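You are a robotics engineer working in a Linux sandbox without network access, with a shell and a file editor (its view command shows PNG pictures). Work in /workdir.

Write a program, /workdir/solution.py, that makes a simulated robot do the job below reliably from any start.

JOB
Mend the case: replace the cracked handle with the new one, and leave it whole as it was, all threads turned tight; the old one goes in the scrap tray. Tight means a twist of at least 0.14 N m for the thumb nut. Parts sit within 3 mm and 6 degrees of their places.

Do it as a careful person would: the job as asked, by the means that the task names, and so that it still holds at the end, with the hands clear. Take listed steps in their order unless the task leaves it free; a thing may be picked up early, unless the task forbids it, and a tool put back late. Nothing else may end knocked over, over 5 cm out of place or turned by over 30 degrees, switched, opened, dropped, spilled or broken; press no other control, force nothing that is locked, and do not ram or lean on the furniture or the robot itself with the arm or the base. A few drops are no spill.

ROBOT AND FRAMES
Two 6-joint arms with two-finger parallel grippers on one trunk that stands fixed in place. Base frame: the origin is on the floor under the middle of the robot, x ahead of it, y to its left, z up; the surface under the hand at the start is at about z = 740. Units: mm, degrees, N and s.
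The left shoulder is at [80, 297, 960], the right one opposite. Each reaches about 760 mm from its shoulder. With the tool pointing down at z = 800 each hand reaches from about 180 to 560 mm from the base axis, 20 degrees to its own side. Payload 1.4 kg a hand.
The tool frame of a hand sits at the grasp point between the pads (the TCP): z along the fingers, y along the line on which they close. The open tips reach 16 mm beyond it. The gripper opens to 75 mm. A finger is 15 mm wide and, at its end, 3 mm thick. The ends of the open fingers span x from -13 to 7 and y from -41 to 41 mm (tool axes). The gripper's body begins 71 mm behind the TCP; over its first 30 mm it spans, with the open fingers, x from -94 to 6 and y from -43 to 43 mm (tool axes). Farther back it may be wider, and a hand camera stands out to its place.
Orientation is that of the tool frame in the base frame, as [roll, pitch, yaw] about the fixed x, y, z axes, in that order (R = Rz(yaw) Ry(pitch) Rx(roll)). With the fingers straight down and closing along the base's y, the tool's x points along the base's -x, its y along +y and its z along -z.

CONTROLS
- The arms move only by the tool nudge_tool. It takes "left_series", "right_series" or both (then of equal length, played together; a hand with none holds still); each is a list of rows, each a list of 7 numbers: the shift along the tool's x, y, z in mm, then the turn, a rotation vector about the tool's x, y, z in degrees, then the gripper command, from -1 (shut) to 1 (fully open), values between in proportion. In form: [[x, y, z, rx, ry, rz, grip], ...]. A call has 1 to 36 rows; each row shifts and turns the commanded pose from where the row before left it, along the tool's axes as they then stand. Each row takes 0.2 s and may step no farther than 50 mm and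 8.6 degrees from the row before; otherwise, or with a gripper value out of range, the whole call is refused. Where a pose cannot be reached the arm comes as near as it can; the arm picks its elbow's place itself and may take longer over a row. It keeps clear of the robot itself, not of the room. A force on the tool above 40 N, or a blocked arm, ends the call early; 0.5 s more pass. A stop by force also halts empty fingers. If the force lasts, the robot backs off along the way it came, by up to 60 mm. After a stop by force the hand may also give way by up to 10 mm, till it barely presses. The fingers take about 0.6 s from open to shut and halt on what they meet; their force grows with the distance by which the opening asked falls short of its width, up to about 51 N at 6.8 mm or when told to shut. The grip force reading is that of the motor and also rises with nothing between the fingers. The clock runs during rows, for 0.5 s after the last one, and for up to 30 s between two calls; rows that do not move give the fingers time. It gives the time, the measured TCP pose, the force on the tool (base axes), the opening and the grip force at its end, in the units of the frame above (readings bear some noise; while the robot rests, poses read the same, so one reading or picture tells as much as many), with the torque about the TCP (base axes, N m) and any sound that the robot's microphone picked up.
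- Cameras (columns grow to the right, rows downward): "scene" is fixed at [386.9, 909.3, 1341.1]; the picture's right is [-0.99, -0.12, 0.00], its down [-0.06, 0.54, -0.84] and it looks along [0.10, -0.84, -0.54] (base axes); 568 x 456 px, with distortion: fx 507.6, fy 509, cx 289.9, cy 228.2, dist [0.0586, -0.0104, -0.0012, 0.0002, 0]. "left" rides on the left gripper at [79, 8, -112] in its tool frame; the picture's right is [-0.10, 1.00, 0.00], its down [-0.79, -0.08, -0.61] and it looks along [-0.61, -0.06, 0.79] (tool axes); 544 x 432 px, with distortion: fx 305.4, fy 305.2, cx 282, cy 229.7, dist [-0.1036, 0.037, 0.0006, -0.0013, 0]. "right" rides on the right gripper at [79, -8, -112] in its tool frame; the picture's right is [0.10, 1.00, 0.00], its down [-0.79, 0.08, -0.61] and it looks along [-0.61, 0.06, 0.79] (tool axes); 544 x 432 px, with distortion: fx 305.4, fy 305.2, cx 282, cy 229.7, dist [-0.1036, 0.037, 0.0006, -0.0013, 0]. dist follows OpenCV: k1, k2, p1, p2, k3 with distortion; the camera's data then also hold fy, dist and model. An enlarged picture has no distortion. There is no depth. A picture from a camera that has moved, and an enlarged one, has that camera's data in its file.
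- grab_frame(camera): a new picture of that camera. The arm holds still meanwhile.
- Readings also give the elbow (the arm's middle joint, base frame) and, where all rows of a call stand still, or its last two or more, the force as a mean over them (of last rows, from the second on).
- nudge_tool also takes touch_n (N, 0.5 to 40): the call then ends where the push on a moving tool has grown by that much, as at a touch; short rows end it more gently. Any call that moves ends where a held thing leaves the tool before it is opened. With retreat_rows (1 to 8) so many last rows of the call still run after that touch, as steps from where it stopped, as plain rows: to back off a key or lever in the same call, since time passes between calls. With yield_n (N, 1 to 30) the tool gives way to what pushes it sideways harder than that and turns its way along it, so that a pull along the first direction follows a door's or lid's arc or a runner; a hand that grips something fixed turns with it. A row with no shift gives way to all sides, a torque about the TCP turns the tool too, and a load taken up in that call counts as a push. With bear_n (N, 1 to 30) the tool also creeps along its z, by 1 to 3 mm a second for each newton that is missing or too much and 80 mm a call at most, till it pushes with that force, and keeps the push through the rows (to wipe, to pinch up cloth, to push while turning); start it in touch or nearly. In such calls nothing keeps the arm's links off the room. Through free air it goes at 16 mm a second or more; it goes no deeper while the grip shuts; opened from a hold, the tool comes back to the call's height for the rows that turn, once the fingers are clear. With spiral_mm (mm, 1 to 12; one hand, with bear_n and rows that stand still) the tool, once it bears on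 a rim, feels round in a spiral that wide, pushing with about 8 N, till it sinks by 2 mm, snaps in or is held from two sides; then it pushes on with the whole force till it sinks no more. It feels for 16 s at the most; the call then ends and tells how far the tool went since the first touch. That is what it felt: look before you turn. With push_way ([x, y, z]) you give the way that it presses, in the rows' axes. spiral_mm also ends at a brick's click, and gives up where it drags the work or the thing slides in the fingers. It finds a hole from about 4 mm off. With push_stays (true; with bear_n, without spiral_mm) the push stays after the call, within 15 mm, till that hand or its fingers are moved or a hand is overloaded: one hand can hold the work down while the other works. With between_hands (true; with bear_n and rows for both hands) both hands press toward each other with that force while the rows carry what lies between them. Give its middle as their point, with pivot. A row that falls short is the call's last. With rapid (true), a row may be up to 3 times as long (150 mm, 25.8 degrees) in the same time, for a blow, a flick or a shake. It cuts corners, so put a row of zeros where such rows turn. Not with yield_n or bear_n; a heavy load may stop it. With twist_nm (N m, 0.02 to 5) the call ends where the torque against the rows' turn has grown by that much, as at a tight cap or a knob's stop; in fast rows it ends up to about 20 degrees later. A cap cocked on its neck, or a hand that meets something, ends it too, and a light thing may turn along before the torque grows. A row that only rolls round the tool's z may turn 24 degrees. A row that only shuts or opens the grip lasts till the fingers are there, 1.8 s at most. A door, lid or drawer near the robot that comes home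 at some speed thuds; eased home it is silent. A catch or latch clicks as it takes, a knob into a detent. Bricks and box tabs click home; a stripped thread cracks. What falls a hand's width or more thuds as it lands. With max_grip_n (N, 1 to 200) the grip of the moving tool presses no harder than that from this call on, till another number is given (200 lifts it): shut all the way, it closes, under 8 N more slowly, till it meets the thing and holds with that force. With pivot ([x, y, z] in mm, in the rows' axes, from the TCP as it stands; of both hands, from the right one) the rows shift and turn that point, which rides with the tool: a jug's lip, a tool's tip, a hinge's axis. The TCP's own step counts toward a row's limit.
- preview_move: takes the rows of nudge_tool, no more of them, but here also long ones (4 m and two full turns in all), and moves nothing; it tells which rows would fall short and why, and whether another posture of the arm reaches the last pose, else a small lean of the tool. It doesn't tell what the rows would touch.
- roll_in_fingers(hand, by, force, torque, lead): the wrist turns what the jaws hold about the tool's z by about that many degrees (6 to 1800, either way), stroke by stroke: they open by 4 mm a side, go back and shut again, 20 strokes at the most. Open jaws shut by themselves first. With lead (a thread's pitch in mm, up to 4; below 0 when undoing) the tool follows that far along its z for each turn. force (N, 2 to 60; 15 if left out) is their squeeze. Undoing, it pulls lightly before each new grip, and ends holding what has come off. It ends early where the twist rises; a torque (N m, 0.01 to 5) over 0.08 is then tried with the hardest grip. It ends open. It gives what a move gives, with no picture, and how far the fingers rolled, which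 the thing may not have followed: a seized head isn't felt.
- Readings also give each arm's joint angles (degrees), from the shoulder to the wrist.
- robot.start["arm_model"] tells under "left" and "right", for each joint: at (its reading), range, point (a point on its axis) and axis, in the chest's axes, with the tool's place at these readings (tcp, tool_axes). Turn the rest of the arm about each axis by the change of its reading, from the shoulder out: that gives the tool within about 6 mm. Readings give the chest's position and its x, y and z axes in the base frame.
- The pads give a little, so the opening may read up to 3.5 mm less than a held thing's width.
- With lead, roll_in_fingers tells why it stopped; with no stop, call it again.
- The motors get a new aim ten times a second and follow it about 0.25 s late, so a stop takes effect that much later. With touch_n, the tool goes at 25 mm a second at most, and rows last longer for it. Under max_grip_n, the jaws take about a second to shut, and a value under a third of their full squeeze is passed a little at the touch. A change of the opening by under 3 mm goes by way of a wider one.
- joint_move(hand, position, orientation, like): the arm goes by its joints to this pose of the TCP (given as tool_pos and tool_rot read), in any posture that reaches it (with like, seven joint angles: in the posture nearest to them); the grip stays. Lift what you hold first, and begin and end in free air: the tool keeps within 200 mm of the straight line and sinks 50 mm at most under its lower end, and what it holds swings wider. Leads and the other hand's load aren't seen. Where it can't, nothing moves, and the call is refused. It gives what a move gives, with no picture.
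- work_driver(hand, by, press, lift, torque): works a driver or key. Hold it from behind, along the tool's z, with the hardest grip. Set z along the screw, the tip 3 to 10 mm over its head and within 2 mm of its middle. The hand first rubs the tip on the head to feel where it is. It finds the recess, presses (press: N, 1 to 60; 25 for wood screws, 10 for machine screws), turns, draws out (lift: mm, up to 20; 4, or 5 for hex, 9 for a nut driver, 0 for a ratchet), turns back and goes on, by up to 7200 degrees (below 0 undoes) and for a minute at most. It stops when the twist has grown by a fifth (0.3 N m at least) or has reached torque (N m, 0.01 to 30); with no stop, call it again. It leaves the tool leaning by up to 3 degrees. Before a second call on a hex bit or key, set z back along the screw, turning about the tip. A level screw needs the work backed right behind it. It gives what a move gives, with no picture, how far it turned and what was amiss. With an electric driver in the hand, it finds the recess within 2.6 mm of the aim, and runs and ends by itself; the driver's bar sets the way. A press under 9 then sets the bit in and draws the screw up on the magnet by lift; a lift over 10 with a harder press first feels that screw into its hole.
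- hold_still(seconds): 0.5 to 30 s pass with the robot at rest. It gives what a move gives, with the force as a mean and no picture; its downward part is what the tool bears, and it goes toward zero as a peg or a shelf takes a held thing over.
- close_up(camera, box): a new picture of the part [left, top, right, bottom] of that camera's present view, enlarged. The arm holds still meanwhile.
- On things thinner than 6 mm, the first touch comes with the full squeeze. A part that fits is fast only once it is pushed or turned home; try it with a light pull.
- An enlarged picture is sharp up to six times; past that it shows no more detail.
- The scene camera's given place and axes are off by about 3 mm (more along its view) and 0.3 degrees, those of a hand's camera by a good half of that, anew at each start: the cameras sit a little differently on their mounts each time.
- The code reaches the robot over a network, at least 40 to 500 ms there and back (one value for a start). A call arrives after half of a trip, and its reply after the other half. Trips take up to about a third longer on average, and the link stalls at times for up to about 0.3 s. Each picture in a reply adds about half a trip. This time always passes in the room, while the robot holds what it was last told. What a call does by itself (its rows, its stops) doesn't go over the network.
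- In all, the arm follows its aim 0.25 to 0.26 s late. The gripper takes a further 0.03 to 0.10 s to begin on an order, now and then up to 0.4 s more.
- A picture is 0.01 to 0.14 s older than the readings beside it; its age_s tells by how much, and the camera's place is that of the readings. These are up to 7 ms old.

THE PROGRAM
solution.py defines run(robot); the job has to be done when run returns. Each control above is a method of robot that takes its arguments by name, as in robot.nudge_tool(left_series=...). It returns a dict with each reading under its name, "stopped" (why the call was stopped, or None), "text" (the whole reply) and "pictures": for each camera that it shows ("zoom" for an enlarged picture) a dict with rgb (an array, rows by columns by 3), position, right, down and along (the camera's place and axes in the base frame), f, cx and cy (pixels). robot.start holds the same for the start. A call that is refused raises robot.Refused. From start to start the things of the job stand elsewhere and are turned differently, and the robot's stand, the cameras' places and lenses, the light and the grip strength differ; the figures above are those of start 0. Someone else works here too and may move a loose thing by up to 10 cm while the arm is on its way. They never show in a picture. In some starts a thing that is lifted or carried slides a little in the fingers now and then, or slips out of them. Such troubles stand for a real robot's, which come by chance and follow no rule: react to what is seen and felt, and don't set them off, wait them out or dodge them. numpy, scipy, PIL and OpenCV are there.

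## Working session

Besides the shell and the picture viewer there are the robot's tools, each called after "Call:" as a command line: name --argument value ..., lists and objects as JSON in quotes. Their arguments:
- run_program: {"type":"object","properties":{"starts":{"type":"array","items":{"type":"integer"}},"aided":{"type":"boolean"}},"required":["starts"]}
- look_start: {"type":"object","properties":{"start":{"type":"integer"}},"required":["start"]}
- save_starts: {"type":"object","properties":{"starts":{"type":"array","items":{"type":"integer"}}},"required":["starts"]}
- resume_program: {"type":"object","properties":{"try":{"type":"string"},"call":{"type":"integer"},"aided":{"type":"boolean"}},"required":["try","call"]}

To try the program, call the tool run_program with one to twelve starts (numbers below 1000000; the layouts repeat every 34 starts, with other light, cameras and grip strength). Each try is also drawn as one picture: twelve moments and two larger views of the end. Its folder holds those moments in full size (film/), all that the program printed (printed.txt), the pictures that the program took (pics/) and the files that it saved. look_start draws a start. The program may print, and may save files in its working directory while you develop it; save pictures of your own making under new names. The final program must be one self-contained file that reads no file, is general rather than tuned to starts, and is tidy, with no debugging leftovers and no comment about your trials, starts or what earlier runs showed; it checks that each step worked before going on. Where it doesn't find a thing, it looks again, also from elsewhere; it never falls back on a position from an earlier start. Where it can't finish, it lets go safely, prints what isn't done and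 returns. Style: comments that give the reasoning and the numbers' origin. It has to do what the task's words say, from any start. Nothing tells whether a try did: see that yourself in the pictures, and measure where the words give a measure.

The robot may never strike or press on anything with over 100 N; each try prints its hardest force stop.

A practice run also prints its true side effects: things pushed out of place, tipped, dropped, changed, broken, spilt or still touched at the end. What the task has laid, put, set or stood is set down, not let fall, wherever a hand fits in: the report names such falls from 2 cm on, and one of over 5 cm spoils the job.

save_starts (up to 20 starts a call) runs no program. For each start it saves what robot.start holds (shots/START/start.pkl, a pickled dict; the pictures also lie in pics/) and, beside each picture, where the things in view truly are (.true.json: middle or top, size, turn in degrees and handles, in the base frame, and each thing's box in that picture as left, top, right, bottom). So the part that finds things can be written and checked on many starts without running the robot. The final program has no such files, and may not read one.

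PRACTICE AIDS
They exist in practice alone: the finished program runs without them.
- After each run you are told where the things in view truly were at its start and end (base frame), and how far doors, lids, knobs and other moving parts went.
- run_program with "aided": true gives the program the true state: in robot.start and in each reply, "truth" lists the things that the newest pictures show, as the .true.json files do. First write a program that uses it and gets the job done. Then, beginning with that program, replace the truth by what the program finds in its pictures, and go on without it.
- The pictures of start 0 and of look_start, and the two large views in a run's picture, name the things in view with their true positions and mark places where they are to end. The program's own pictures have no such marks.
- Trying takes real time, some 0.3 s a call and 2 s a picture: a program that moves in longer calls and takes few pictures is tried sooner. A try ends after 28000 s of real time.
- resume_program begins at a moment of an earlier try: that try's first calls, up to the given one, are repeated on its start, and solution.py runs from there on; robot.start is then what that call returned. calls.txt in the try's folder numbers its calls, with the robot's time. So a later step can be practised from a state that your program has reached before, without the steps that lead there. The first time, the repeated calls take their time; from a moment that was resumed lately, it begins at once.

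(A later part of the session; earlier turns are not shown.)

Call:
run_program --starts '[71,116,37,106,110,111,113,115,118,119,120,121]'

```text
start 71: the program ran to its end; ended at 744 s after 412 calls; force stops 0; side effects: none; picture: runs/020_start71/film.png
truly, at the start (base frame, mm): handle middle [391.0, 186.0, 765.0], turned -173.0 degrees; thumb nut middle [465.0, 100.0, 853.0], turned -90.0 degrees; thumb nut middle [465.0, -100.0, 853.0], turned -90.0 degrees; cracked handle middle [465.0, 0.0, 865.0], turned -90.0 degrees; scrap tray top [415.0, -245.0, 744.0], turned -90.0 degrees; case middle [463.0, 0.0, 796.0], turned -90.0 degrees; scrap tray middle [415.0, -245.0, 755.0], turned -90.0 degrees; leather ring middle [355.0, -440.0, 746.0], turned -90.0 degrees; leather ring middle [435.0, -440.0, 746.0], turned -90.0 degrees; steel washer middle [515.0, -432.0, 744.0], turned -90.0 degrees
truly, at the end (base frame, mm): handle middle [464.0, 0.0, 865.0], turned 90.0 degrees; thumb nut middle [464.0, 101.0, 853.0], turned -80.0 degrees; thumb nut middle [465.0, -99.0, 853.0], turned -78.0 degrees; cracked handle middle [415.0, -243.0, 769.0], turned -180.0 degrees; scrap tray top [415.0, -245.0, 744.0], turned -90.0 degrees; scrap tray middle [415.0, -245.0, 755.0], turned -90.0 degrees; leather ring middle [355.0, -440.0, 746.0], turned -90.0 degrees; leather ring middle [435.0, -440.0, 746.0], turned -90.0 degrees; rubber end cap middle [340.0, -525.0, 759.0], turned -90.0 degrees; plug stand middle [340.0, -525.0, 748.0], turned -90.0 degrees; leather ring middle [420.0, -515.0, 746.0], turned -90.0 degrees; steel washer middle [515.0, -432.0, 744.0], turned -90.0 degrees; maul head middle [510.0, -515.0, 770.0], turned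 -90.0 degrees; case middle [463.0, 1.0, 796.0], turned -90.0 degrees
the new handle is no longer where it was seen; looking for it.
The case is mended.

start 116: the program ran to its end; ended at 853 s after 502 calls; force stops 1, the hardest at 40 N; side effects: none; picture: runs/020_start116/film.png
truly, at the start (base frame, mm): handle middle [517.0, 345.0, 765.0], turned 139.0 degrees; thumb nut middle [515.0, 200.0, 853.0], turned -90.0 degrees; thumb nut middle [515.0, 0.0, 853.0], turned -90.0 degrees; cracked handle middle [515.0, 100.0, 865.0], turned -90.0 degrees; scrap tray top [465.0, -145.0, 744.0], turned -90.0 degrees; scrap tray middle [465.0, -145.0, 755.0], turned -90.0 degrees; case middle [513.0, 100.0, 796.0], turned -90.0 degrees; leather ring middle [405.0, -340.0, 746.0], turned -90.0 degrees; leather ring middle [485.0, -340.0, 746.0], turned -90.0 degrees; rubber end cap middle [390.0, -425.0, 759.0], turned -90.0 degrees; plug stand middle [390.0, -425.0, 748.0], turned -90.0 degrees
truly, at the end (base frame, mm): handle middle [512.0, 98.0, 865.0], turned 89.0 degrees; thumb nut middle [513.0, 199.0, 853.0], turned -69.0 degrees; thumb nut middle [511.0, -1.0, 853.0], turned -58.0 degrees; cracked handle middle [468.0, -141.0, 769.0], turned -179.0 degrees; scrap tray top [465.0, -145.0, 744.0], turned -90.0 degrees; leather ring middle [405.0, -340.0, 746.0], turned -90.0 degrees; rubber end cap middle [390.0, -425.0, 759.0], turned -90.0 degrees; plug stand middle [390.0, -425.0, 748.0], turned -90.0 degrees; leather ring middle [485.0, -340.0, 746.0], turned -90.0 degrees; leather ring middle [470.0, -415.0, 746.0], turned -90.0 degrees; scrap tray middle [465.0, -145.0, 755.0], turned -90.0 degrees; case middle [511.0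, 99.0, 796.0], turned -91.0 degrees; steel washer middle [565.0, -332.0, 744.0], turned -90.0 degrees; maul core middle [515.0, -560.0, 850.0], turned -90.0 degrees
The case is mended.

start 37: the program ran to its end; ended at 742 s after 372 calls; force stops 0; side effects: none; picture: runs/020_start37/film.png
truly, at the start (base frame, mm): handle middle [391.0, 186.0, 765.0], turned -173.0 degrees; thumb nut middle [465.0, 100.0, 853.0], turned -90.0 degrees; thumb nut middle [465.0, -100.0, 853.0], turned -90.0 degrees; cracked handle middle [465.0, 0.0, 865.0], turned -90.0 degrees; scrap tray top [415.0, -245.0, 744.0], turned -90.0 degrees; case middle [463.0, 0.0, 796.0], turned -90.0 degrees; scrap tray middle [415.0, -245.0, 755.0], turned -90.0 degrees; leather ring middle [355.0, -440.0, 746.0], turned -90.0 degrees
truly, at the end (base frame, mm): handle middle [465.0, 0.0, 865.0], turned 90.0 degrees; thumb nut middle [464.0, 101.0, 853.0], turned -83.0 degrees; thumb nut middle [465.0, -99.0, 853.0], turned -86.0 degrees; cracked handle middle [415.0, -246.0, 769.0], turned 180.0 degrees; scrap tray top [415.0, -245.0, 744.0], turned -90.0 degrees; scrap tray middle [415.0, -245.0, 755.0], turned -90.0 degrees; leather ring middle [355.0, -440.0, 746.0], turned -90.0 degrees; leather ring middle [435.0, -440.0, 746.0], turned -90.0 degrees; rubber end cap middle [340.0, -525.0, 759.0], turned -90.0 degrees; plug stand middle [340.0, -525.0, 748.0], turned -90.0 degrees; leather ring middle [420.0, -515.0, 746.0], turned -90.0 degrees; steel washer middle [515.0, -432.0, 744.0], turned -90.0 degrees; maul head middle [510.0, -515.0, 770.0], turned -90.0 degrees; case middle [463.0, 1.0, 796.0], turned -90.0 degrees
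The case is mended.

start 106: the program ran to its end; ended at 806 s after 403 calls; force stops 0; side effects: none; picture: runs/020_start106/film.png
truly, at the start (base frame, mm): handle middle [417.0, 334.0, 765.0], turned 4.0 degrees; thumb nut middle [465.0, 150.0, 853.0], turned -90.0 degrees; thumb nut middle [465.0, -50.0, 853.0], turned -90.0 degrees; cracked handle middle [465.0, 50.0, 865.0], turned -90.0 degrees; scrap tray top [415.0, -195.0, 744.0], turned -90.0 degrees; case middle [463.0, 50.0, 796.0], turned -90.0 degrees; scrap tray middle [415.0, -195.0, 755.0], turned -90.0 degrees; leather ring middle [355.0, -390.0, 746.0], turned -90.0 degrees; leather ring middle [435.0, -390.0, 746.0], turned -90.0 degrees
truly, at the end (base frame, mm): handle middle [465.0, 49.0, 865.0], turned -90.0 degrees; thumb nut middle [465.0, 149.0, 853.0], turned -79.0 degrees; thumb nut middle [464.0, -51.0, 853.0], turned -77.0 degrees; cracked handle middle [413.0, -195.0, 769.0], turned -179.0 degrees; scrap tray top [415.0, -195.0, 744.0], turned -90.0 degrees; leather ring middle [355.0, -390.0, 746.0], turned -90.0 degrees; rubber end cap middle [340.0, -475.0, 759.0], turned -90.0 degrees; scrap tray middle [415.0, -195.0, 755.0], turned -90.0 degrees; plug stand middle [340.0, -475.0, 748.0], turned -90.0 degrees; leather ring middle [435.0, -390.0, 746.0], turned -90.0 degrees; leather ring middle [420.0, -465.0, 746.0], turned -90.0 degrees; steel washer middle [515.0, -382.0, 744.0], turned -90.0 degrees; maul head middle [510.0, -465.0, 770.0], turned -90.0 degrees; case middle [463.0, 49.0, 796.0], turned -90.0 degrees; maul core middle [465.0, -610.0, 850.0], turned -90.0 degrees
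The case is mended.

start 110: the program ran to its end; ended at 652 s after 355 calls; force stops 0; side effects: none; picture: runs/020_start110/film.png
truly, at the start (base frame, mm): handle middle [452.0, 229.0, 765.0], turned -164.0 degrees; thumb nut middle [465.0, 50.0, 853.0], turned -90.0 degrees; thumb nut middle [465.0, -150.0, 853.0], turned -90.0 degrees; cracked handle middle [465.0, -50.0, 865.0], turned -90.0 degrees; scrap tray top [415.0, -295.0, 744.0], turned -90.0 degrees; case middle [464.0, -50.0, 796.0], turned -90.0 degrees; scrap tray middle [415.0, -295.0, 755.0], turned -90.0 degrees; leather ring middle [355.0, -490.0, 746.0], turned -90.0 degrees; leather ring middle [435.0, -490.0, 746.0], turned -90.0 degrees
truly, at the end (base frame, mm): handle middle [466.0, -50.0, 865.0], turned 90.0 degrees; thumb nut middle [465.0, 51.0, 853.0], turned -81.0 degrees; thumb nut middle [465.0, -149.0, 853.0], turned -87.0 degrees; cracked handle middle [413.0, -294.0, 769.0], turned -180.0 degrees; scrap tray top [415.0, -295.0, 744.0], turned -90.0 degrees; scrap tray middle [415.0, -295.0, 755.0], turned -90.0 degrees; leather ring middle [355.0, -490.0, 746.0], turned -90.0 degrees; leather ring middle [435.0, -490.0, 746.0], turned -90.0 degrees; rubber end cap middle [340.0, -575.0, 759.0], turned -90.0 degrees; case middle [464.0, -49.0, 796.0], turned -90.0 degrees; plug stand middle [340.0, -575.0, 748.0], turned -90.0 degrees; leather ring middle [420.0, -565.0, 746.0], turned -90.0 degrees; steel washer middle [515.0, -482.0, 744.0], turned -90.0 degrees; maul head middle [510.0, -565.0, 770.0], turned -90.0 degrees
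The case is mended.

start 111: the program ran to its end; ended at 692 s after 384 calls; force stops 0; side effects: none; picture: runs/020_start111/film.png
truly, at the start (base frame, mm): handle middle [319.0, 311.0, 765.0], turned 157.0 degrees; thumb nut middle [415.0, 150.0, 853.0], turned -90.0 degrees; thumb nut middle [415.0, -50.0, 853.0], turned -90.0 degrees; cracked handle middle [415.0, 50.0, 865.0], turned -90.0 degrees; scrap tray top [365.0, -195.0, 744.0], turned -90.0 degrees; scrap tray middle [365.0, -195.0, 755.0], turned -90.0 degrees; case middle [413.0, 50.0, 796.0], turned -90.0 degrees; leather ring middle [305.0, -390.0, 746.0], turned -90.0 degrees; leather ring middle [385.0, -390.0, 746.0], turned -90.0 degrees; leaflet middle [650.0, -12.0, 873.0], turned -94.0 degrees; steel washer middle [465.0, -382.0, 744.0], turned -90.0 degrees
truly, at the end (base frame, mm): handle middle [413.0, 50.0, 865.0], turned 90.0 degrees; thumb nut middle [413.0, 151.0, 853.0], turned -88.0 degrees; thumb nut middle [415.0, -49.0, 853.0], turned -73.0 degrees; cracked handle middle [363.0, -194.0, 769.0], turned -180.0 degrees; scrap tray top [365.0, -195.0, 744.0], turned -90.0 degrees; leather ring middle [305.0, -390.0, 746.0], turned -90.0 degrees; scrap tray middle [365.0, -195.0, 755.0], turned -90.0 degrees; leather ring middle [385.0, -390.0, 746.0], turned -90.0 degrees; rubber end cap middle [290.0, -475.0, 759.0], turned -90.0 degrees; plug stand middle [290.0, -475.0, 748.0], turned -90.0 degrees; leather ring middle [370.0, -465.0, 746.0], turned -90.0 degrees; steel washer middle [465.0, -382.0, 744.0], turned -90.0 degrees; maul head middle [460.0, -465.0, 770.0], turned -90.0 degrees; case middle [412.0, 51.0, 796.0], turned -89.0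 degrees; maul core middle [415.0, -610.0, 850.0], turned -90.0 degrees
The case is mended.

start 113: the program ran to its end; ended at 696 s after 388 calls; force stops 0; side effects: none; picture: runs/020_start113/film.png
truly, at the start (base frame, mm): handle middle [435.0, 172.0, 765.0], turned -3.0 degrees; thumb nut middle [415.0, 50.0, 853.0], turned -90.0 degrees; thumb nut middle [415.0, -150.0, 853.0], turned -90.0 degrees; cracked handle middle [415.0, -50.0, 865.0], turned -90.0 degrees; scrap tray top [365.0, -295.0, 744.0], turned -90.0 degrees; case middle [414.0, -50.0, 796.0], turned -90.0 degrees; scrap tray middle [365.0, -295.0, 755.0], turned -90.0 degrees; leather ring middle [305.0, -490.0, 746.0], turned -90.0 degrees; leather ring middle [385.0, -490.0, 746.0], turned -90.0 degrees; steel washer middle [465.0, -482.0, 744.0], turned -90.0 degrees
truly, at the end (base frame, mm): handle middle [414.0, -50.0, 865.0], turned -90.0 degrees; thumb nut middle [414.0, 51.0, 853.0], turned -76.0 degrees; thumb nut middle [415.0, -149.0, 853.0], turned -87.0 degrees; cracked handle middle [365.0, -296.0, 769.0], turned 180.0 degrees; scrap tray top [365.0, -295.0, 744.0], turned -90.0 degrees; scrap tray middle [365.0, -295.0, 755.0], turned -90.0 degrees; leather ring middle [305.0, -490.0, 746.0], turned -90.0 degrees; leather ring middle [385.0, -490.0, 746.0], turned -90.0 degrees; case middle [413.0, -49.0, 796.0], turned -90.0 degrees; rubber end cap middle [290.0, -575.0, 759.0], turned -90.0 degrees; steel washer middle [465.0, -482.0, 744.0], turned -90.0 degrees; plug stand middle [290.0, -575.0, 748.0], turned -90.0 degrees; leather ring middle [370.0, -565.0, 746.0], turned -90.0 degrees; maul head middle [460.0, -565.0, 770.0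], turned -90.0 degrees
The case is mended.

start 115: the program ran to its end; ended at 799 s after 445 calls; force stops 0; side effects: none; picture: runs/020_start115/film.png
truly, at the start (base frame, mm): handle middle [429.0, 344.0, 765.0], turned 160.0 degrees; thumb nut middle [415.0, 200.0, 853.0], turned -90.0 degrees; thumb nut middle [415.0, 0.0, 853.0], turned -90.0 degrees; cracked handle middle [415.0, 100.0, 865.0], turned -90.0 degrees; scrap tray top [365.0, -145.0, 744.0], turned -90.0 degrees; case middle [413.0, 100.0, 796.0], turned -90.0 degrees; scrap tray middle [365.0, -145.0, 755.0], turned -90.0 degrees; leather ring middle [305.0, -340.0, 746.0], turned -90.0 degrees; leather ring middle [385.0, -340.0, 746.0], turned -90.0 degrees; steel washer middle [465.0, -332.0, 744.0], turned -90.0 degrees
truly, at the end (base frame, mm): handle middle [413.0, 100.0, 865.0], turned 90.0 degrees; thumb nut middle [414.0, 200.0, 853.0], turned -78.0 degrees; thumb nut middle [414.0, 0.0, 853.0], turned -84.0 degrees; cracked handle middle [364.0, -146.0, 769.0], turned 180.0 degrees; scrap tray top [365.0, -145.0, 744.0], turned -90.0 degrees; leather ring middle [305.0, -340.0, 746.0], turned -90.0 degrees; rubber end cap middle [290.0, -425.0, 759.0], turned -90.0 degrees; leather ring middle [385.0, -340.0, 746.0], turned -90.0 degrees; plug stand middle [290.0, -425.0, 748.0], turned -90.0 degrees; leather ring middle [370.0, -415.0, 746.0], turned -90.0 degrees; scrap tray middle [365.0, -145.0, 755.0], turned -90.0 degrees; maul head middle [460.0, -415.0, 770.0], turned -90.0 degrees; case middle [413.0, 100.0, 796.0], turned -90.0 degrees; steel washer middle [465.0, -332.0, 744.0], turned -90.0 degrees; maul core middle [415.0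, -560.0, 850.0], turned -90.0 degrees
The case is mended.

start 118: the program ran to its end; ended at 773 s after 450 calls; force stops 0; side effects: none; picture: runs/020_start118/film.png
truly, at the start (base frame, mm): handle middle [456.0, 365.0, 765.0], turned 169.0 degrees; thumb nut middle [465.0, 200.0, 853.0], turned -90.0 degrees; thumb nut middle [465.0, 0.0, 853.0], turned -90.0 degrees; cracked handle middle [465.0, 100.0, 865.0], turned -90.0 degrees; scrap tray top [415.0, -145.0, 744.0], turned -90.0 degrees; case middle [463.0, 100.0, 796.0], turned -90.0 degrees; scrap tray middle [415.0, -145.0, 755.0], turned -90.0 degrees; leather ring middle [355.0, -340.0, 746.0], turned -90.0 degrees; leather ring middle [435.0, -340.0, 746.0], turned -90.0 degrees
truly, at the end (base frame, mm): handle middle [463.0, 99.0, 865.0], turned 90.0 degrees; thumb nut middle [463.0, 199.0, 853.0], turned -71.0 degrees; thumb nut middle [463.0, -1.0, 853.0], turned -50.0 degrees; cracked handle middle [419.0, -142.0, 769.0], turned -180.0 degrees; scrap tray top [415.0, -145.0, 744.0], turned -90.0 degrees; leather ring middle [355.0, -340.0, 746.0], turned -90.0 degrees; rubber end cap middle [340.0, -425.0, 759.0], turned -90.0 degrees; plug stand middle [340.0, -425.0, 748.0], turned -90.0 degrees; leather ring middle [435.0, -340.0, 746.0], turned -90.0 degrees; leather ring middle [420.0, -415.0, 746.0], turned -90.0 degrees; scrap tray middle [415.0, -145.0, 755.0], turned -90.0 degrees; case middle [462.0, 99.0, 796.0], turned -90.0 degrees; maul head middle [510.0, -415.0, 770.0], turned -90.0 degrees; steel washer middle [515.0, -332.0, 744.0], turned -90.0 degrees; maul core middle [465.0, -560.0, 850.0], turned -90.0 degrees
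The case is mended.

start 119: the program ran to its end; ended at 817 s after 390 calls; force stops 0; side effects: none; picture: runs/020_start119/film.png
truly, at the start (base frame, mm): handle middle [329.0, 263.0, 765.0], turned 18.0 degrees; thumb nut middle [415.0, 100.0, 853.0], turned -90.0 degrees; thumb nut middle [415.0, -100.0, 853.0], turned -90.0 degrees; cracked handle middle [415.0, 0.0, 865.0], turned -90.0 degrees; scrap tray top [365.0, -245.0, 744.0], turned -90.0 degrees; case middle [413.0, 0.0, 796.0], turned -90.0 degrees; scrap tray middle [365.0, -245.0, 755.0], turned -90.0 degrees; leaflet middle [659.0, 16.0, 873.0], turned -86.0 degrees; leather ring middle [305.0, -440.0, 746.0], turned -90.0 degrees; leather ring middle [385.0, -440.0, 746.0], turned -90.0 degrees
truly, at the end (base frame, mm): handle middle [414.0, 1.0, 865.0], turned -90.0 degrees; thumb nut middle [414.0, 101.0, 853.0], turned -77.0 degrees; thumb nut middle [414.0, -99.0, 853.0], turned -96.0 degrees; cracked handle middle [363.0, -245.0, 769.0], turned -180.0 degrees; scrap tray top [365.0, -245.0, 744.0], turned -90.0 degrees; scrap tray middle [365.0, -245.0, 755.0], turned -90.0 degrees; leather ring middle [305.0, -440.0, 746.0], turned -90.0 degrees; leather ring middle [385.0, -440.0, 746.0], turned -90.0 degrees; rubber end cap middle [290.0, -525.0, 759.0], turned -90.0 degrees; plug stand middle [290.0, -525.0, 748.0], turned -90.0 degrees; leather ring middle [370.0, -515.0, 746.0], turned -90.0 degrees; steel washer middle [465.0, -432.0, 744.0], turned -90.0 degrees; maul head middle [460.0, -515.0, 770.0], turned -90.0 degrees; case middle [412.0, 1.0, 796.0], turned -90.0 degrees; maul core middle [415.0, -660.0, 850.0], turned -90.0 degrees
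The case is mended.

start 120: the program ran to its end; ended at 800 s after 424 calls; force stops 0; side effects: none; picture: runs/020_start120/film.png
truly, at the start (base frame, mm): handle middle [400.0, 324.0, 765.0], turned -12.0 degrees; thumb nut middle [465.0, 200.0, 853.0], turned -90.0 degrees; thumb nut middle [465.0, 0.0, 853.0], turned -90.0 degrees; cracked handle middle [465.0, 100.0, 865.0], turned -90.0 degrees; scrap tray top [415.0, -145.0, 744.0], turned -90.0 degrees; case middle [463.0, 100.0, 796.0], turned -90.0 degrees; scrap tray middle [415.0, -145.0, 755.0], turned -90.0 degrees; leather ring middle [355.0, -340.0, 746.0], turned -90.0 degrees; leather ring middle [435.0, -340.0, 746.0], turned -90.0 degrees
truly, at the end (base frame, mm): handle middle [465.0, 101.0, 865.0], turned -90.0 degrees; thumb nut middle [465.0, 200.0, 853.0], turned -79.0 degrees; thumb nut middle [465.0, 0.0, 853.0], turned -117.0 degrees; cracked handle middle [418.0, -143.0, 769.0], turned -180.0 degrees; scrap tray top [415.0, -145.0, 744.0], turned -90.0 degrees; leather ring middle [355.0, -340.0, 746.0], turned -90.0 degrees; rubber end cap middle [340.0, -425.0, 759.0], turned -90.0 degrees; plug stand middle [340.0, -425.0, 748.0], turned -90.0 degrees; leather ring middle [435.0, -340.0, 746.0], turned -90.0 degrees; leather ring middle [420.0, -415.0, 746.0], turned -90.0 degrees; scrap tray middle [415.0, -145.0, 755.0], turned -90.0 degrees; case middle [463.0, 100.0, 796.0], turned -90.0 degrees; maul head middle [510.0, -415.0, 770.0], turned -90.0 degrees; steel washer middle [515.0, -332.0, 744.0], turned -90.0 degrees; maul core middle [465.0, -560.0, 850.0], turned -90.0 degrees
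The case is mended.

start 121: the program ran to its end; ended at 733 s after 365 calls; force stops 0; side effects: none; picture: runs/020_start121/film.png
truly, at the start (base frame, mm): handle middle [486.0, 282.0, 765.0], turned -164.0 degrees; thumb nut middle [465.0, 150.0, 853.0], turned -90.0 degrees; thumb nut middle [465.0, -50.0, 853.0], turned -90.0 degrees; cracked handle middle [465.0, 50.0, 865.0], turned -90.0 degrees; scrap tray middle [415.0, -195.0, 755.0], turned -90.0 degrees; case middle [463.0, 50.0, 796.0], turned -90.0 degrees; leather ring middle [355.0, -390.0, 746.0], turned -90.0 degrees; leather ring middle [435.0, -390.0, 746.0], turned -90.0 degrees
truly, at the end (base frame, mm): handle middle [465.0, 51.0, 865.0], turned 90.0 degrees; thumb nut middle [465.0, 150.0, 853.0], turned -76.0 degrees; thumb nut middle [465.0, -50.0, 853.0], turned -74.0 degrees; cracked handle middle [417.0, -198.0, 769.0], turned 180.0 degrees; scrap tray top [415.0, -195.0, 744.0], turned -90.0 degrees; leather ring middle [355.0, -390.0, 746.0], turned -90.0 degrees; rubber end cap middle [340.0, -475.0, 759.0], turned -90.0 degrees; scrap tray middle [415.0, -195.0, 755.0], turned -90.0 degrees; plug stand middle [340.0, -475.0, 748.0], turned -90.0 degrees; leather ring middle [435.0, -390.0, 746.0], turned -90.0 degrees; leather ring middle [420.0, -465.0, 746.0], turned -90.0 degrees; steel washer middle [515.0, -382.0, 744.0], turned -90.0 degrees; maul head middle [510.0, -465.0, 770.0], turned -90.0 degrees; case middle [463.0, 50.0, 796.0], turned -90.0 degrees; maul core middle [465.0, -610.0, 850.0], turned -90.0 degrees
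The case is mended.
```

```bash
cd /workdir && cat src/c_hand.py src/d_hand.py src/e_job.py
```

```text
# ---------------------------------------------------------------- where the hands are

class Tracker:
    """Kalman filter for the case's place (x, y, yaw) and both arms' error parameters.

    The arms' readings are off by millimetres and degrees, but every picture of the
    case's seams tells where the camera truly is.  All that follows is relative to the
    case, so an error common to the case and both arms does no harm.
    """
    PLAY_SD = np.r_[0.7, 0.7, 0.7, 0.25, 0.25, 0.25]     # what the error model leaves over
    SEAMS = Seams()

    def __init__(self, start):
        self.arms = {hand: Arm(start, hand) for hand in HANDS}
        n = len(Arm.ERROR_SD)
        self.part = {"left": slice(3, 3 + n), "right": slice(3 + n, 3 + 2 * n)}
        self.x = np.r_[450.0, 50, 0, np.zeros(2 * n)]     # the middle of the workspace
        self.P = block_diag(np.zeros((3, 3)), *(self.arms[hand].error_covariance() for hand in HANDS))
        self.play = {hand: np.zeros(6) for hand in HANDS}
        self.found = False

    def case(self, x=None):
        x = self.x if x is None else x
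        return frame([x[0], x[1], LID_Z], yawed(x[2]))

    def loosen(self, mm, degrees):
        self.P[:3, :3] += np.diag([mm ** 2, mm ** 2, degrees ** 2])

    def tool(self, hand, read, q):
        return displaced(self.arms[hand].true_pose(read, q, self.x[self.part[hand]]), self.play[hand])

    def expect(self, hand, play):
        """The camera's expected pose in the case's frame, its Jacobian and its covariance."""
        read, q, part = hand.read, hand.q, self.part[hand.name]

        def camera(x, offset):
            return inv(self.case(x)) @ displaced(hand.arm.true_pose(read, q, x[part]), offset) @ hand.mount

        still, steps = np.zeros(6), 0.01 * np.eye(len(self.x))
        prior, J = camera(self.x, still), np.zeros((6, len(self.x)))
        for i in np.r_[0:3, part]:
            J[:, i] = difference(camera(self.x + steps[i], still), prior) / 0.01
        G = np.stack([difference(camera(self.x, 0.01 * step), prior) / 0.01 for step in np.eye(6)], 1)
        return prior, J, J @ self.P @ J.T + G * (play * self.PLAY_SD) ** 2 @ G.T

    def measure(self, hand, view, slack, play, reaches, place=None):
        """What a picture would teach if the case had been shifted by about `slack` mm
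        and the arm had `play` times its usual play.

        The fit starts from the expected place of the case or from the one given.  The
        result counts the pieces of seam found (0 for an unsound fit) and holds the new state.
        """
        x, P = self.x, self.P
        self.x, self.P = x.copy(), P.copy()
        self.loosen(slack, slack / 4)
        if slack > 20:
            self.x[:3] = *place[:2, 3], rotvec(place[:3, :3])[2]
        prior, J, S = self.expect(hand, play)
        start = None if place is None else difference(inv(place) @ view.pose, prior)
        d, after, found = fit([view], self.SEAMS, lambda d: [displaced(prior, d)], S, reaches, start)
        gain = self.P @ J.T @ np.linalg.inv(S)
        state = self.x + gain @ d, self.P - gain @ (S - after) @ gain.T
        self.x, self.P = x, P
        camera, lid = displaced(prior, d), found[found[:, 2] == 0]
        # Handle and fingers hide some of the seams, but bare leather in their place is a wrong fit.
        bare = self.SEAMS.bare(view, camera)
        sound = len(lid) >= (8 if place is None else 20) and len(found) >= 5 * bare and d @ np.linalg.solve(S, d) < 40
        # One seam can confirm an old place; a new one takes seams that run both ways.
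        long_ones = (np.abs(lid[:, 0]) == STITCH_X).sum()
        both_ways = min(long_ones, len(lid) - long_ones) >= 3
        sound &= both_ways or (slack == 0 and place is None)
        return SimpleNamespace(count=int(len(found) - 2 * bare) if sound else 0, bare=bare, both_ways=both_ways, camera=camera, state=state)

    def update(self, hand, view, touching, search):
        """Learn from a picture, by the mildest assumption that fits; how many ways the seams seen ran."""
        # An arm that pushes or pulls bends unread, and so does one whose elbow is nearly straight.
        play, fits = max(5 if touching else 1, (60 - hand.q[2]) / 5), []
        if hand.ready:
            fits = [self.measure(hand, view, slack, max(play, least), reaches) for slack, least, reaches in
                    ((0, 1, (8, 4, 2)), (0, 1, (20, 8, 4, 2)), (2, 3, (20, 8, 4, 2)), (5, 11, (45, 30, 15, 8, 4, 2)))]
        in_view = view.inside(view.project(apply(self.case(), self.SEAMS.lid))).sum()
        if not any(f.count > 0.4 * in_view and f.both_ways for f in fits) and (in_view >= 20 or search):
            places = self.SEAMS.candidates(view, self.case(), 160)
            for slack in (0, 60)[not self.found:]:
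                anew = max((self.measure(hand, view, slack, play, (12, 6, 3, 2), place) for place in places),
                           key=lambda f: f.count)
                if anew.count >= 30:
                    fits.append(anew)
        best = fits and reduce(lambda a, b: b if b.count > 1.1 * a.count + 1 else a, fits)
        if not best or not best.count:
            trace("   seams NONE", [int(f.bare) for f in fits])
            return 0
        self.x, self.P = best.state
        view.pose = self.case() @ best.camera
        modelled = hand.arm.true_pose(hand.read, hand.q, self.x[self.part[hand.name]])
        self.play[hand.name] = difference(view.pose @ inv(hand.mount), modelled)
        self.found = True
        trace("   seams", best.count, best.both_ways, [int(f.count) for f in fits], best.bare, self.x[:3], self.play[hand.name])
        return 1 + best.both_ways


class Trouble(Exception):
    """A step could not be done; the text says which."""


class Lost(Trouble):
    """A thing is not where it was expected, and has to be looked for."""


class Hand:
    """One arm, moved in true coordinates as the tracker knows them."""

    def __init__(self, bench, name):
        self.bench, self.tracker, self.name, self.side = bench, bench.tracker, name, SIDE[name]
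        self.arm = self.tracker.arms[name]
        self.opening = OPEN
        self.refresh()
        self.aim = self.read                  # the commanded pose, as the arm would read it ...
        self.trim = np.zeros(6)               # ... after this has been added against sag and friction
        self.mount = self.stated_mount = inv(self.read) @ camera_pose(bench.readings["pictures"][name])
        self.lens = {key: bench.readings["pictures"][name][key] for key in ("f", "cx", "cy")}
        self.balance = np.ones(3)             # gains that take the cast off its camera's colours
        self.stopped = ""                     # why the last move ended early
        self.calibrated = self.ready = False  # has it seen its own fingers, and the case?

    def reading(self, what):
        return self.bench.readings[f"{self.name}_{what}"]

    def refresh(self):
        turn = Rotation.from_euler("xyz", self.reading("tool_rot"), degrees=True)
        self.read = frame(self.reading("tool_pos"), turn.as_matrix())

    @property
    def q(self):
        return np.array(self.reading("joint angles"))[Arm.JOINTS]

    @property
    def pose(self):
        return self.tracker.tool(self.name, self.read, self.q)

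    @property
    def gap(self):
        return self.reading("finger_gap")

    def to_read(self, target):
        """What the arm has to read for the tool to be truly at target, and its margin there."""
        read, q = displaced(target, difference(self.read, self.pose)), self.arm.guess(target)
        for _ in range(3):
            q, margin = self.arm.inverse(read, q)
            if margin < -30:
                break
            read = displaced(read, difference(target, self.tracker.tool(self.name, read, q)))
        return read, margin

    def margin(self, *targets):
        return min(self.to_read(target)[1] for target in targets)

    def within_reach(self, target):
        """The target, drawn back toward the shoulder if the arm does not reach it."""
        inward = unit(np.r_[self.arm.points[0, :2] - target[:2, 3], 0])
        for back in range(0, 200, 10):
            near = shifted(target, inward * back)
            if self.margin(near) > 2:
                break
        return near

    def row(self, step=np.zeros(6)):
        return [*map(float, step), 2 * self.opening / OPEN - 1]

    def reachable(self, read):
        """The pose, tipped away from the shoulder just enough for the arm not to be overstretched."""
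        x, y = unit(read[:2, 3] - self.arm.points[0, :2])
        for tilt in np.arange(0, 30, 0.5):
            tipped = displaced(read, np.r_[0, 0, 0, tilt * y, -tilt * x, 0])
            command = displaced(tipped, self.trim)
            q, margin = self.arm.inverse(command, self.arm.guess(command))
            if margin > 0 or q[2] > 50:       # with the elbow well bent, the stretch is not the limit
                if tilt: trace("   TIPPED", tilt)
                return tipped
        return read

    def rows(self, reads, mm, degrees):
        """Rows that lead the command through these poses in steps of at most this size."""
        rows, now = [], self.aim
        for goal in map(self.reachable, reads):
            d = difference(goal, now)
            count = int(max(np.linalg.norm(d[:3]) / mm, np.linalg.norm(d[3:]) / degrees)) + 1
            for _ in range(count):
                rows.append(self.row((d.reshape(2, 3) / count @ now[:3, :3]).ravel()))
                now = displaced(now, d / count)
        return rows

    def play(self, rows, **options):
        """Run rows; True if all of them ran."""
        for first in range(0, len(rows), 36):
            reply = self.bench.call("nudge_tool", **{f"{self.name}_series": rows[first:first + 36]}, **options)
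            self.stopped = reply["stopped"] or ""
            if self.stopped or "out of reach" in reply["text"]:
                self.aim, self.trim = self.read, np.zeros(6)      # the command starts anew from here
                return False
            for row in rows[first:first + 36]:
                self.aim = self.aim @ frame(row[:3], rot(row[3:6]))
        return True

    def move(self, *targets, mm=30, degrees=8, **options):
        return self.play(self.rows([self.to_read(target)[0] for target in targets], mm, degrees), **options)

    def retrim(self):
        """After a move through free air: allow for half of what the arm rests off its aim."""
        half = 0.5 * difference(self.aim, self.read)
        self.aim, self.trim = displaced(self.aim, -half), self.trim + half

    def fly(self, *targets, **options):
        self.move(*targets, **options)
        self.retrim()

    def glide(self, *targets, mm=12, degrees=8, **options):
        """A short move that allows for how far the arm now hangs off its command."""
        offset = np.r_[difference(self.aim, self.read)[:3], 0, 0, 0]
        return self.play(self.rows([displaced(self.to_read(T)[0], offset) for T in targets], mm, degrees), **options)

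    def travel(self, target):
        """A long move high over the table, by way of the joints so that the wrist turns the open way."""
        read = self.to_read(target)[0]
        q = self.arm.inverse(read, self.arm.guess(read))[0]
        count = int(np.abs(q - self.q).max() / 25) + 1
        reads = [self.arm.forward(self.q + (q - self.q) * k / count)[0] for k in range(1, count)]
        for between in reads:
            between[2, 3] = max(between[2, 3], min(self.read[2, 3], read[2, 3]))
        if not self.play(self.rows(reads + [read], 40, 8)):
            self.move(target)
        self.retrim()

    def land(self, target, mm=(1.2, 1.2, 1.2), tries=6):
        """Nudge the tool, against the joints' friction, till it rests at the target."""
        for _ in range(tries):
            miss = difference(target, self.pose)
            if (np.abs(miss[:3]) < mm).all():
                return True
            if np.linalg.norm(self.aim[:3, 3] - self.read[:3, 3]) > 12:
                break                         # friction holds it back by less: it has met something
            self.play(self.rows([displaced(self.aim, 0.7 * miss)], 10, 4) + [self.row()])
        return False

    def shift(self, vector, mm=10, **options):
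        return self.play(self.rows([shifted(self.aim, vector)], mm, 4), **options)

    def lower(self, most):
        """Go down by steps till the hand stays behind its command: what it holds then stands."""
        for _ in range(int(most / 7) + 1):
            self.shift([0, 0, -7], mm=4)
            if self.read[2, 3] - self.aim[2, 3] > 9:      # friction alone holds it back by less
                break

    def grip(self, opening, **options):
        self.opening = opening
        self.play([self.row()], **options)
        return self.gap

    def picture(self, box=(0, 0, 544, 432)):
        picture = self.bench.call("close_up", camera=self.name, box=[int(v) for v in box])["pictures"]["zoom"]
        # The arm settles by a few mm after a move; the picture's data hold the newest reading.
        self.read = camera_pose(picture) @ inv(self.stated_mount)
        return View(picture, self.pose @ self.mount, self.balance)

    def zoom(self, centre, radius):
        """An enlarged picture of a ball in the room."""
        x, y, z = apply(inv(self.pose @ self.mount), centre)
        lens = self.lens
        half = np.clip(lens["f"] * radius / z, 46, 215)       # pictures stay sharp up to six times
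        u = np.clip(lens["cx"] + lens["f"] * x / z, 1.25 * half, 544 - 1.25 * half)
        v = np.clip(lens["cy"] + lens["f"] * y / z, half, 432 - half)
        return self.picture((u - 1.25 * half, v - half, u + 1.25 * half, v + half))

    def balance_colours(self):
        """Give the gripper's grey body, at the picture's lower edge, the colour that it has on average."""
        grey = self.picture().rgb[370:, 150:400].mean((0, 1)) / self.balance
        self.balance = [1.03, 1, 0.96] / grey * grey[1]

    def calibrate(self):
        """Find the camera's place on the gripper, up to 4 mm off, from the open fingers' outline."""
        view = self.picture((150, 130, 410, 338))
        d, _, found = fit([view], Fingers(), lambda d: [displaced(self.mount, np.r_[d, 0, 0, 0])],
                          np.eye(3) * 6, (20, 8, 3), noise=0.8)
        if min((found[:, 1] > 0).sum(), (found[:, 1] < 0).sum()) < 12:
            return False
        self.mount = displaced(self.mount, np.r_[d, 0, 0, 0])
        return True

    def look(self, touching=False, search=False):
        """Take a picture and learn from the case's seams; its .seams tells in how many directions they ran."""
        view = self.picture()
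        view.seams = self.tracker.update(self, view, touching, search)
        return view


# ---------------------------------------------------------------- the workbench

def leaning(yaw, tilt):
    """Fingers down, facing `yaw`, then tipped forward about the line on which they close."""
    return yawed(yaw) @ rot([0, -tilt, 0]) @ DOWN


class Bench:
    """The robot with its two hands, and the case as they see it."""

    def __init__(self, robot):
        self.robot, self.readings = robot, dict(robot.start)
        self.tracker = Tracker(robot.start)
        self.left, self.right = Hand(self, "left"), Hand(self, "right")

    def call(self, control, **arguments):
        reply = getattr(self.robot, control)(**arguments)
        self.readings.update(reply)
        for hand in (self.left, self.right):
            if f"{hand.name}_tool_pos" in reply:
                hand.refresh()
        return reply

    def on_case(self, x, y, z):
        return self.tracker.case() @ frame([x, y, z])

    def other(self, hand):
        return self.right if hand is self.left else self.left

    def rise(self, hand):
        """Straight up, till the fingertips are well above a handle on the lid."""
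        pose = hand.pose
        lack = LID_Z + 85 - pose[2, 3]
        if lack > 5:
            hand.fly(raised(pose, min(20, lack)), hand.within_reach(raised(pose, lack)))

    def park(self, hand):
        """Take a hand to its own side, clear of the other one."""
        rest = frame([260, 300 * hand.side, 1000], DOWN)
        if apart(hand.pose, rest) > 30:
            self.rise(hand)
            hand.travel(rest)

    def go(self, hand, target):
        """Bring a hand to a pose above everything on the table, with the other one out of the way."""
        self.park(self.other(hand))
        self.rise(hand)
        hand.travel(hand.within_reach(target))

    def survey(self, hand):
        """Let a hand find the case and its own fingers, from as many places as it takes."""
        hand.opening = hand.opening and OPEN
        for x, y, z, tilt in ((335, 70, 1050, 20), (380, 0, 1020, 15), (350, 200, 1050, 20), (270, 50, 1030, 10),
                              (430, 100, 990, 20), (300, -60, 1030, 20)):
            self.go(hand, frame([x, y * hand.side, z], leaning(0, tilt)))
            if not hand.calibrated:
                hand.balance_colours()
                hand.calibrated = hand.calibrate()
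            if hand.calibrated and hand.look(search=True).seams == 2:
                hand.ready = True
                return
        raise Trouble(f"the {hand.name} hand's camera did not find the case")

    def prepare(self, hand):
        if not hand.ready:
            self.survey(hand)

    def seek(self, hand, finder, around, looks=6):
        """Find a thing that stands on the level of `around`, from one place after another; or None."""
        self.prepare(hand)
        hand.opening = hand.opening and OPEN
        aside = [(0, 0), (-90, 0), (70, 0), (0, 110), (0, -110), (-150, 0)][:looks]
        guess, level = around, around[2, 3]
        back = 110 - 0.8 * (level - TABLE_Z)
        while aside or guess is not around:
            # From here the point shows in the upper half of the picture, clear of the fingers.
            point = guess[:2, 3] if guess is not around else around[:2, 3] + aside.pop(0)
            x, y = point - hand.arm.points[0, :2]
            yaw = np.degrees(np.arctan2(y, x)) / 2
            self.go(hand, frame([*point, 1020], yawed(yaw)) @ frame([-min(back, x - 130), 0, 0], leaning(0, 5)))
            place, share = finder(hand.look(), frame([*point, level]))
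            trace(">> seek", finder.__name__, place[:3, 3], heading(place), share)
            if share > 0.5:
                return place
            guess = place if share > 0.25 and guess is around else around
        return None

    def withdraw(self):
        """Set down whatever is held, let go and take both hands away."""
        for hand in (self.left, self.right):
            if hand.opening == 0:
                if hand.gap > 5:
                    hand.lower(hand.pose[2, 3] - TABLE_Z)
                hand.grip(40)
            self.rise(hand)
        self.park(self.left)
        self.park(self.right)
```

```bash
cd /workdir && cat src/f_nut.py
```

```text
# ---------------------------------------------------------------- the thumb nuts

def nut_grip(yaw, tilt):
    """The tool's pose for holding a nut, seen from the middle of the nut's underside."""
    # The nut's axis crosses the fingertips' edge (z 16) a little inside its lower corner
    # (x 7), and that corner stays 1.5 mm above the nut's underside.
    inset = 7 - tilt / 10
    return frame([0, 0, 1.5 + inset * np.sin(np.radians(tilt))], leaning(yaw, tilt)) @ frame([inset - 7, 0, -16])


class Nut:
    """The work on one thumb nut.

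    Places are those of its underside, in the lid's frame.  A `turn` says how the hand
    faces within the span that it can swing through: from 0 to 1 is the way that undoes.
    """
    GAP = 34.0                                # 7 mm clear of the nut on either side
    STEP = 13.0                               # degrees a row; the arm keeps to the arc at this pace
    CLEAR = STUD_TOP + 14                     # carried so high, it clears the stud though the arm sags

    def __init__(self, bench, side):
        self.bench, self.side = bench, side
        self.name = "left thumb nut" if side > 0 else "right thumb nut"
        self.stud = np.array([0, side * STUD_Y, 0])
        self.place = self.on_stud(FOOT)
        self.hand = self.tilt = self.first_yaw = self.span = self.held = None

    def plan(self):
        """Choose the hand, the tilt and the span of yaw that give the longest strokes."""
        bench, best = self.bench, (-np.inf,)
        for hand in (bench.left, bench.right):
            x, y = bench.on_case(*self.stud)[:2, 3] - hand.arm.points[0, :2]
            ahead = np.degrees(np.arctan2(y, x)) - heading(bench.tracker.case())
            for tilt in (10, 15, 20, 25, 30, 35):
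                def reaches(yaw):
                    grip = nut_grip(yaw, tilt)
                    return hand.margin(*[bench.on_case(0, self.stud[1], z) @ grip for z in (FOOT, FOOT + 20)]) > 3

                back, on = (10 * len(list(takewhile(reaches, ahead + sense * np.arange(10, 101, 10)))) for sense in (-1, 1))
                merit = back + on - 2 * tilt + 25 * (hand.side == self.side) - 40 * (tilt > 30)
                if merit > best[0] and back + on >= 40:
                    best = merit, hand, tilt, ahead - back, back + on
        if len(best) == 1:
            raise Trouble(f"the {self.name} is out of reach")
        self.hand, self.tilt, self.first_yaw, self.span = best[1:]
        trace(">> plan", self.name, self.hand.name, best[2:])

    def tool(self, place, turn):
        return self.bench.on_case(*place) @ nut_grip(self.first_yaw + turn * self.span, self.tilt)

    def turn(self):
        """How the hand faces now."""
        closing = (inv(self.bench.tracker.case()) @ self.hand.pose)[:3, 1]
        yaw = np.degrees(np.arctan2(-closing[0], closing[1]))
        return ((yaw - self.first_yaw + 90) % 360 - 90) / self.span

    def on_stud(self, height):
        return self.stud + [0, 0, height]

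    def is_on_stud(self):
        return np.linalg.norm(self.place[:2] - self.stud[:2]) < 4

    def gripped(self):
        return 16 < self.hand.gap < 22        # 20 mm across, less what the pads give

    def note_hold(self, place):
        """The fingers are about to shut, or have shut, on the nut at `place`; they centre it."""
        self.held = apply(inv(self.hand.pose) @ self.bench.tracker.case(), place) * [1, 0, 1]

    def in_fingers(self):
        """Where the held nut is now."""
        return apply(inv(self.bench.tracker.case()) @ self.hand.pose, self.held)

    def see(self, place, across, up, least=16):
        """Where an upright nut stands that is expected within so many mm of `place`, or None."""
        case = self.bench.tracker.case()
        view = self.hand.zoom(apply(case, place + [0, 0, 7]), 22)
        camera = inv(case) @ view.pose

        def cameras(d):                       # mirrorings blur its size, and so its distance, by 1 %
            return [frame((camera[:3, 3] - place - d[:3]) * (1 + d[3] / 100), camera[:3, :3])]

        d, _, found = fit([view], NUT, cameras, np.diag([across, across, up, 1]) ** 2.0, (40, 20, 10, 5), noise=1.5)
        trace("   nut", place + d[:3], d, len(found))
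        return place + d[:3] if len(found) >= least else None      # of some 58 pieces of outline

    def hover(self, place):
        """Choose the hand and bring it, open, above a place; anew if the case has been moved."""
        bench = self.bench
        for _ in range(4):
            planned = bench.tracker.case()
            self.plan()
            bench.prepare(self.hand)
            self.hand.opening = self.GAP
            bench.go(self.hand, self.tool([place[0], place[1], 75], 0.5))
            if self.hand.look().seams < 2:
                bench.survey(self.hand)
            elif apart(planned, bench.tracker.case()) < 20:
                return
        raise Trouble(f"no clear view of the case above the {self.name}")

    def find(self, other):
        """Look over the lid for the nut, from one place after another, passing over the other nut."""
        for y in (self.place[1], self.stud[1] / 3, self.stud[1] * 1.2, -self.stud[1] / 2):
            self.hover([self.place[0], y])
            for spot in brass_spots(self.hand.look(), self.bench.on_case(0, y, LID_TOP)):
                place = apply(inv(self.bench.tracker.case()), spot[:3, 3])
                # More of its outline is asked for here, to tell it from the case's brass corners.
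                seen = self.see(place, 6, 6, least=28)
                if seen is not None and np.linalg.norm(seen[:2] - other.place[:2]) > 12:
                    self.place = seen
                    if not self.is_on_stud():
                        self.place[2] = FOOT if seen[2] > FOOT / 2 else LID_TOP
                    return
        raise Trouble(f"the {self.name} was not found again")

    def straddle(self, place, turn, across, up):
        """Bring the open fingers down round the nut expected at `place`; where it truly is."""
        for attempt in range(4):
            if attempt:
                self.hover(place)
            hand = self.hand
            hand.fly(self.tool(place + [0, 0, 22], turn))
            seen = self.see(place, across, up) if hand.look().seams else None
            if seen is not None:
                hand.land(self.tool(seen + [0, 0, 20], turn), mm=(2.5, 2.5, 4), tries=3)
                hand.fly(self.tool(seen, turn), mm=8)
                if self.settle(seen, turn):
                    return seen
            elif attempt:
                raise Lost(f"the {self.name} is not where it should be")
        raise Trouble(f"the fingers did not get round the {self.name}")

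    def settle(self, place, turn):
        """With the open fingers round the nut: look, and set them right; False if they stay off."""
        hand = self.hand
        self.bench.tracker.loosen(0.3, 0.1)   # turning a nut may drag the case a little
        if not hand.look().seams:
            return False
        target = self.tool(place, turn)
        hand.land(target, mm=(2.5, 2.5, 2), tries=4)
        miss = difference(hand.pose, target)
        # Too high, the tips slide off the knurls; too low, they meet the handle's foot.
        return np.linalg.norm(miss[:2]) < 4 and -2 - max(place[2] - FOOT, 0) < miss[2] < 3

    def arc(self, start, end, height, climb=0.0, step=STEP, then=(), **options):
        """Set the grip, then swing round the stud from one turn to another."""
        hand, count = self.hand, int(abs(end - start) * self.span / step) + 1
        poses = [self.tool(self.on_stud(height + climb * k), start + (end - start) * k)
                 for k in np.arange(1, count + 1) / count]
        reads = [hand.to_read(T)[0] for T in (*poses, *then)]
        return hand.play([hand.row()] + hand.rows(reads, 30, step + 0.5), rapid=step > 8, **options)

    def regrip(self, turn, height):
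        """Let go, swing back for the next stroke and set the fingers round the nut again; its height."""
        place, self.hand.opening = self.on_stud(height), self.GAP
        over_foot = max(height + 1.5, FOOT + 6.5)         # the tips must not catch on the handle's foot
        down = [self.tool(place + [0, 0, 1], turn)]
        if self.arc(self.turn(), turn, over_foot, then=down) and self.settle(place, turn):
            return height
        self.hand.shift([0, 0, 20])
        return self.find_on_stud(turn, height)

    def find_on_stud(self, turn, height):
        return float(np.clip(self.straddle(self.on_stud(height), turn, 1, 3)[2], FOOT, STUD_TOP))

    def comes_off(self):
        """Pull lightly (some 7 N) on the held nut and see whether it follows."""
        hand = self.hand
        hand.look(touching=True)
        start, aim = self.in_fingers()[2], hand.aim
        for pull in (14, 6):
            hand.shift([0, 0, pull], mm=7)
            hand.look(touching=True)
            rise = self.in_fingers()[2] - start
            trace(">> pull", pull, rise, hand.gap)
            if not 2.5 < rise < 6:            # an engaged nut gives under 2 mm
                break
        if rise > 4.5 and self.gripped():
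            return True
        hand.play(hand.rows([aim], 7, 4))
        return False

    def undo(self):
        """Turn the nut off its stud; it ends in the fingers."""
        self.hover(self.stud)
        height = self.find_on_stud(0, self.place[2])
        for _ in range(int(12 * 360 / self.span)):
            hand, climb = self.hand, self.span / 360
            self.place = self.on_stud(height)
            self.note_hold(self.place)
            hand.opening = 0
            turned = self.arc(0, 1, height, climb, max_grip_n=200) and self.gripped()
            trace(">> undo", height, turned, hand.gap, truth(self.bench))
            if turned:
                height = min(height + climb, STUD_TOP)
                if height > STUD_TOP - 0.8 and self.comes_off():
                    return
                height = self.regrip(0, height)
            else:
                self.let_go()
                height = self.find_on_stud(0, height)
        raise Trouble(f"the {self.name} does not come off")

    def measure_held(self):
        """See how the nut sits in the fingers."""
        hand = self.hand
        if not self.gripped():
            raise Lost(f"the {self.name} slipped out of the fingers")
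        hand.look()
        seen = self.see(self.in_fingers(), 1.5, 2)
        if seen is not None:
            self.held = apply(inv(hand.pose) @ self.bench.tracker.case(), seen)
        trace(">> nut held", self.held, self.in_fingers(), truth(self.bench))

    def carrying(self, place, turn):
        """The tool's pose that has the held nut at `place`."""
        R = self.tool(place, turn)[:3, :3]
        return frame(self.bench.on_case(*place)[:3, 3] - R @ self.held, R)

    def swing(self, place, start, end):
        """Poses that turn the held nut, at one place, from one turn to another."""
        return [self.carrying(place, turn) for turn in np.linspace(start, end, int(abs(end - start) * self.span / 7.5) + 2)[1:]]

    def carry(self, place, turn):
        """Lift the held nut clear of the stud, and take it above a place."""
        hand, above, start = self.hand, [place[0], place[1], self.CLEAR], self.turn()
        for _ in range(4):
            lack = self.CLEAR - self.in_fingers()[2]
            if lack < 2:
                break
            hand.shift([0, 0, lack + 1], mm=7)
        hand.glide(self.carrying(above, start), *self.swing(above, start, turn))

    def set_aside(self):
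        """Stand the held nut on the lid, between the handle's foot and the front seam."""
        hand, spot = self.hand, self.stud + [-42, 0, LID_TOP]
        self.carry(spot, 0.5)
        self.measure_held()
        hand.fly(self.carrying(spot + [0, 0, 7], 0.5), mm=8)
        hand.land(self.carrying(spot + [0, 0, 5], 0.5), mm=(3, 3, 2), tries=3)
        hand.shift([0, 0, LID_TOP - 5 - self.in_fingers()[2]], mm=4)
        hand.shift([0, 0, 3])
        self.let_go()
        hand.look()
        self.place = self.see(spot, 4, 0.5)
        trace(">> parked", self.place, truth(self.bench))
        if self.place is None:
            raise Lost(f"the {self.name} does not stand where it was put")

    def pick_up(self):
        self.hover(self.place)
        for _ in range(3):
            place = self.straddle(self.place, 0.5, 3, 0.5)
            self.hand.grip(0, max_grip_n=200)
            if self.gripped():
                return self.note_hold(place)
            self.let_go()
        raise Trouble(f"the fingers did not get hold of the {self.name}")

    def start_thread(self):
        """Set the held nut on its stud and turn it on by a stroke."""
        hand = self.hand
        # Its place in the fingers is least sure along the camera's view, the tool's x.
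        for aside in (0, 0, 1.5, -1.5, 3, -3, 0):
            self.carry(self.stud, 1)
            self.measure_held()
            self.held = self.held + [aside, 0, 0]
            hand.land(self.carrying(self.on_stud(STUD_TOP + 4), 1), mm=(0.9, 0.9, 2))
            trace(">> over", self.in_fingers(), truth(self.bench))
            # 6 mm of command past the stud's end press with about 3 N.
            hand.shift([0, 0, STUD_TOP - 6 - self.in_fingers()[2]], mm=4)
            hand.glide(*self.swing(self.on_stud(STUD_TOP), 1, 0), twist_nm=0.15)
            hand.shift([0, 0, 6])
            if not self.comes_off() and self.gripped():
                return
        raise Trouble(f"the {self.name} does not take its thread")

    def screw_down(self, height):
        """Turn the started nut down stroke by stroke, and then tight; False if it stays up on the stud."""
        for _ in range(int(14 * 360 / self.span)):
            height = self.regrip(1, height)
            self.place, self.hand.opening = self.on_stud(height), 0
            # These quick strokes stop late, so the grip is one that slips at about 0.3 N m.
            done = self.arc(1, 0, height, -self.span / 360, twist_nm=0.2, max_grip_n=33)
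            trace(">> screw", height, done, self.turn(), self.hand.gap, truth(self.bench))
            if not self.gripped():
                continue
            height = max(height - (1 - self.turn()) * self.span / 360, FOOT)
            if done and height > FOOT:
                continue
            height = self.regrip(0.8, height)
            seen = self.see(self.on_stud(height), 0.7, 2)
            counted, height = height, height if seen is None else max(seen[2], FOOT)
            self.place = self.on_stud(height)
            if height > STUD_TOP - 1.5 and (counted == FOOT or not done):
                return False                  # it spins on the stud's end, or sits there cocked
            if height < FOOT + 1.5 and self.tighten(0.8) is not None:
                return True
        raise Trouble(f"the {self.name} did not get tight")

    def tighten(self, turn):
        """Turn slowly till the twist is 0.3 N m, twice what counts as tight; by how many degrees, or None."""
        hand, start = self.hand, self.turn()
        hand.grip(0, max_grip_n=200)
        self.arc(turn, turn - 45 / self.span, FOOT, step=1.5, twist_nm=0.3)
        # The proof: a twist of 0.2 N m no longer moves it.
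        rest = self.turn()
        self.arc(rest, rest - 15 / self.span, FOOT, step=1.5, twist_nm=0.2)
        tight = self.gripped() and "torque" in hand.stopped and (rest - self.turn()) * self.span < 5
        trace(">> tighten", tight, (start - rest) * self.span, (rest - self.turn()) * self.span, hand.gap, truth(self.bench))
        return (start - rest) * self.span if tight else None

    def let_go(self):
        self.hand.grip(self.GAP)
        self.hand.shift([0, 0, 26])

    def take_off(self):
        if self.is_on_stud():
            self.undo()
        elif self.place[2] > LID_TOP + 3:     # it stands on the handle's foot
            self.pick_up()
        else:
            return
        self.set_aside()

    def put_on(self):
        """Screw the nut onto its stud and tight; False if it had to come off again."""
        if self.is_on_stud():
            self.hover(self.stud)
            height = self.find_on_stud(1, self.place[2])
        else:
            self.pick_up()
            self.start_thread()
            height = STUD_TOP - self.span / 360
        tight = self.screw_down(height)
        self.let_go()
        if not tight:
            self.take_off()
        return tight

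    def stayed_tight(self):
        """Try the nut again, and tighten it if it gives."""
        self.hover(self.stud)
        height = self.find_on_stud(0.8, FOOT)
        given = self.tighten(0.8)
        if given is None and not self.screw_down(height):
            raise Trouble(f"the {self.name} has come loose")
        self.let_go()
        return given is not None and given < 12
```

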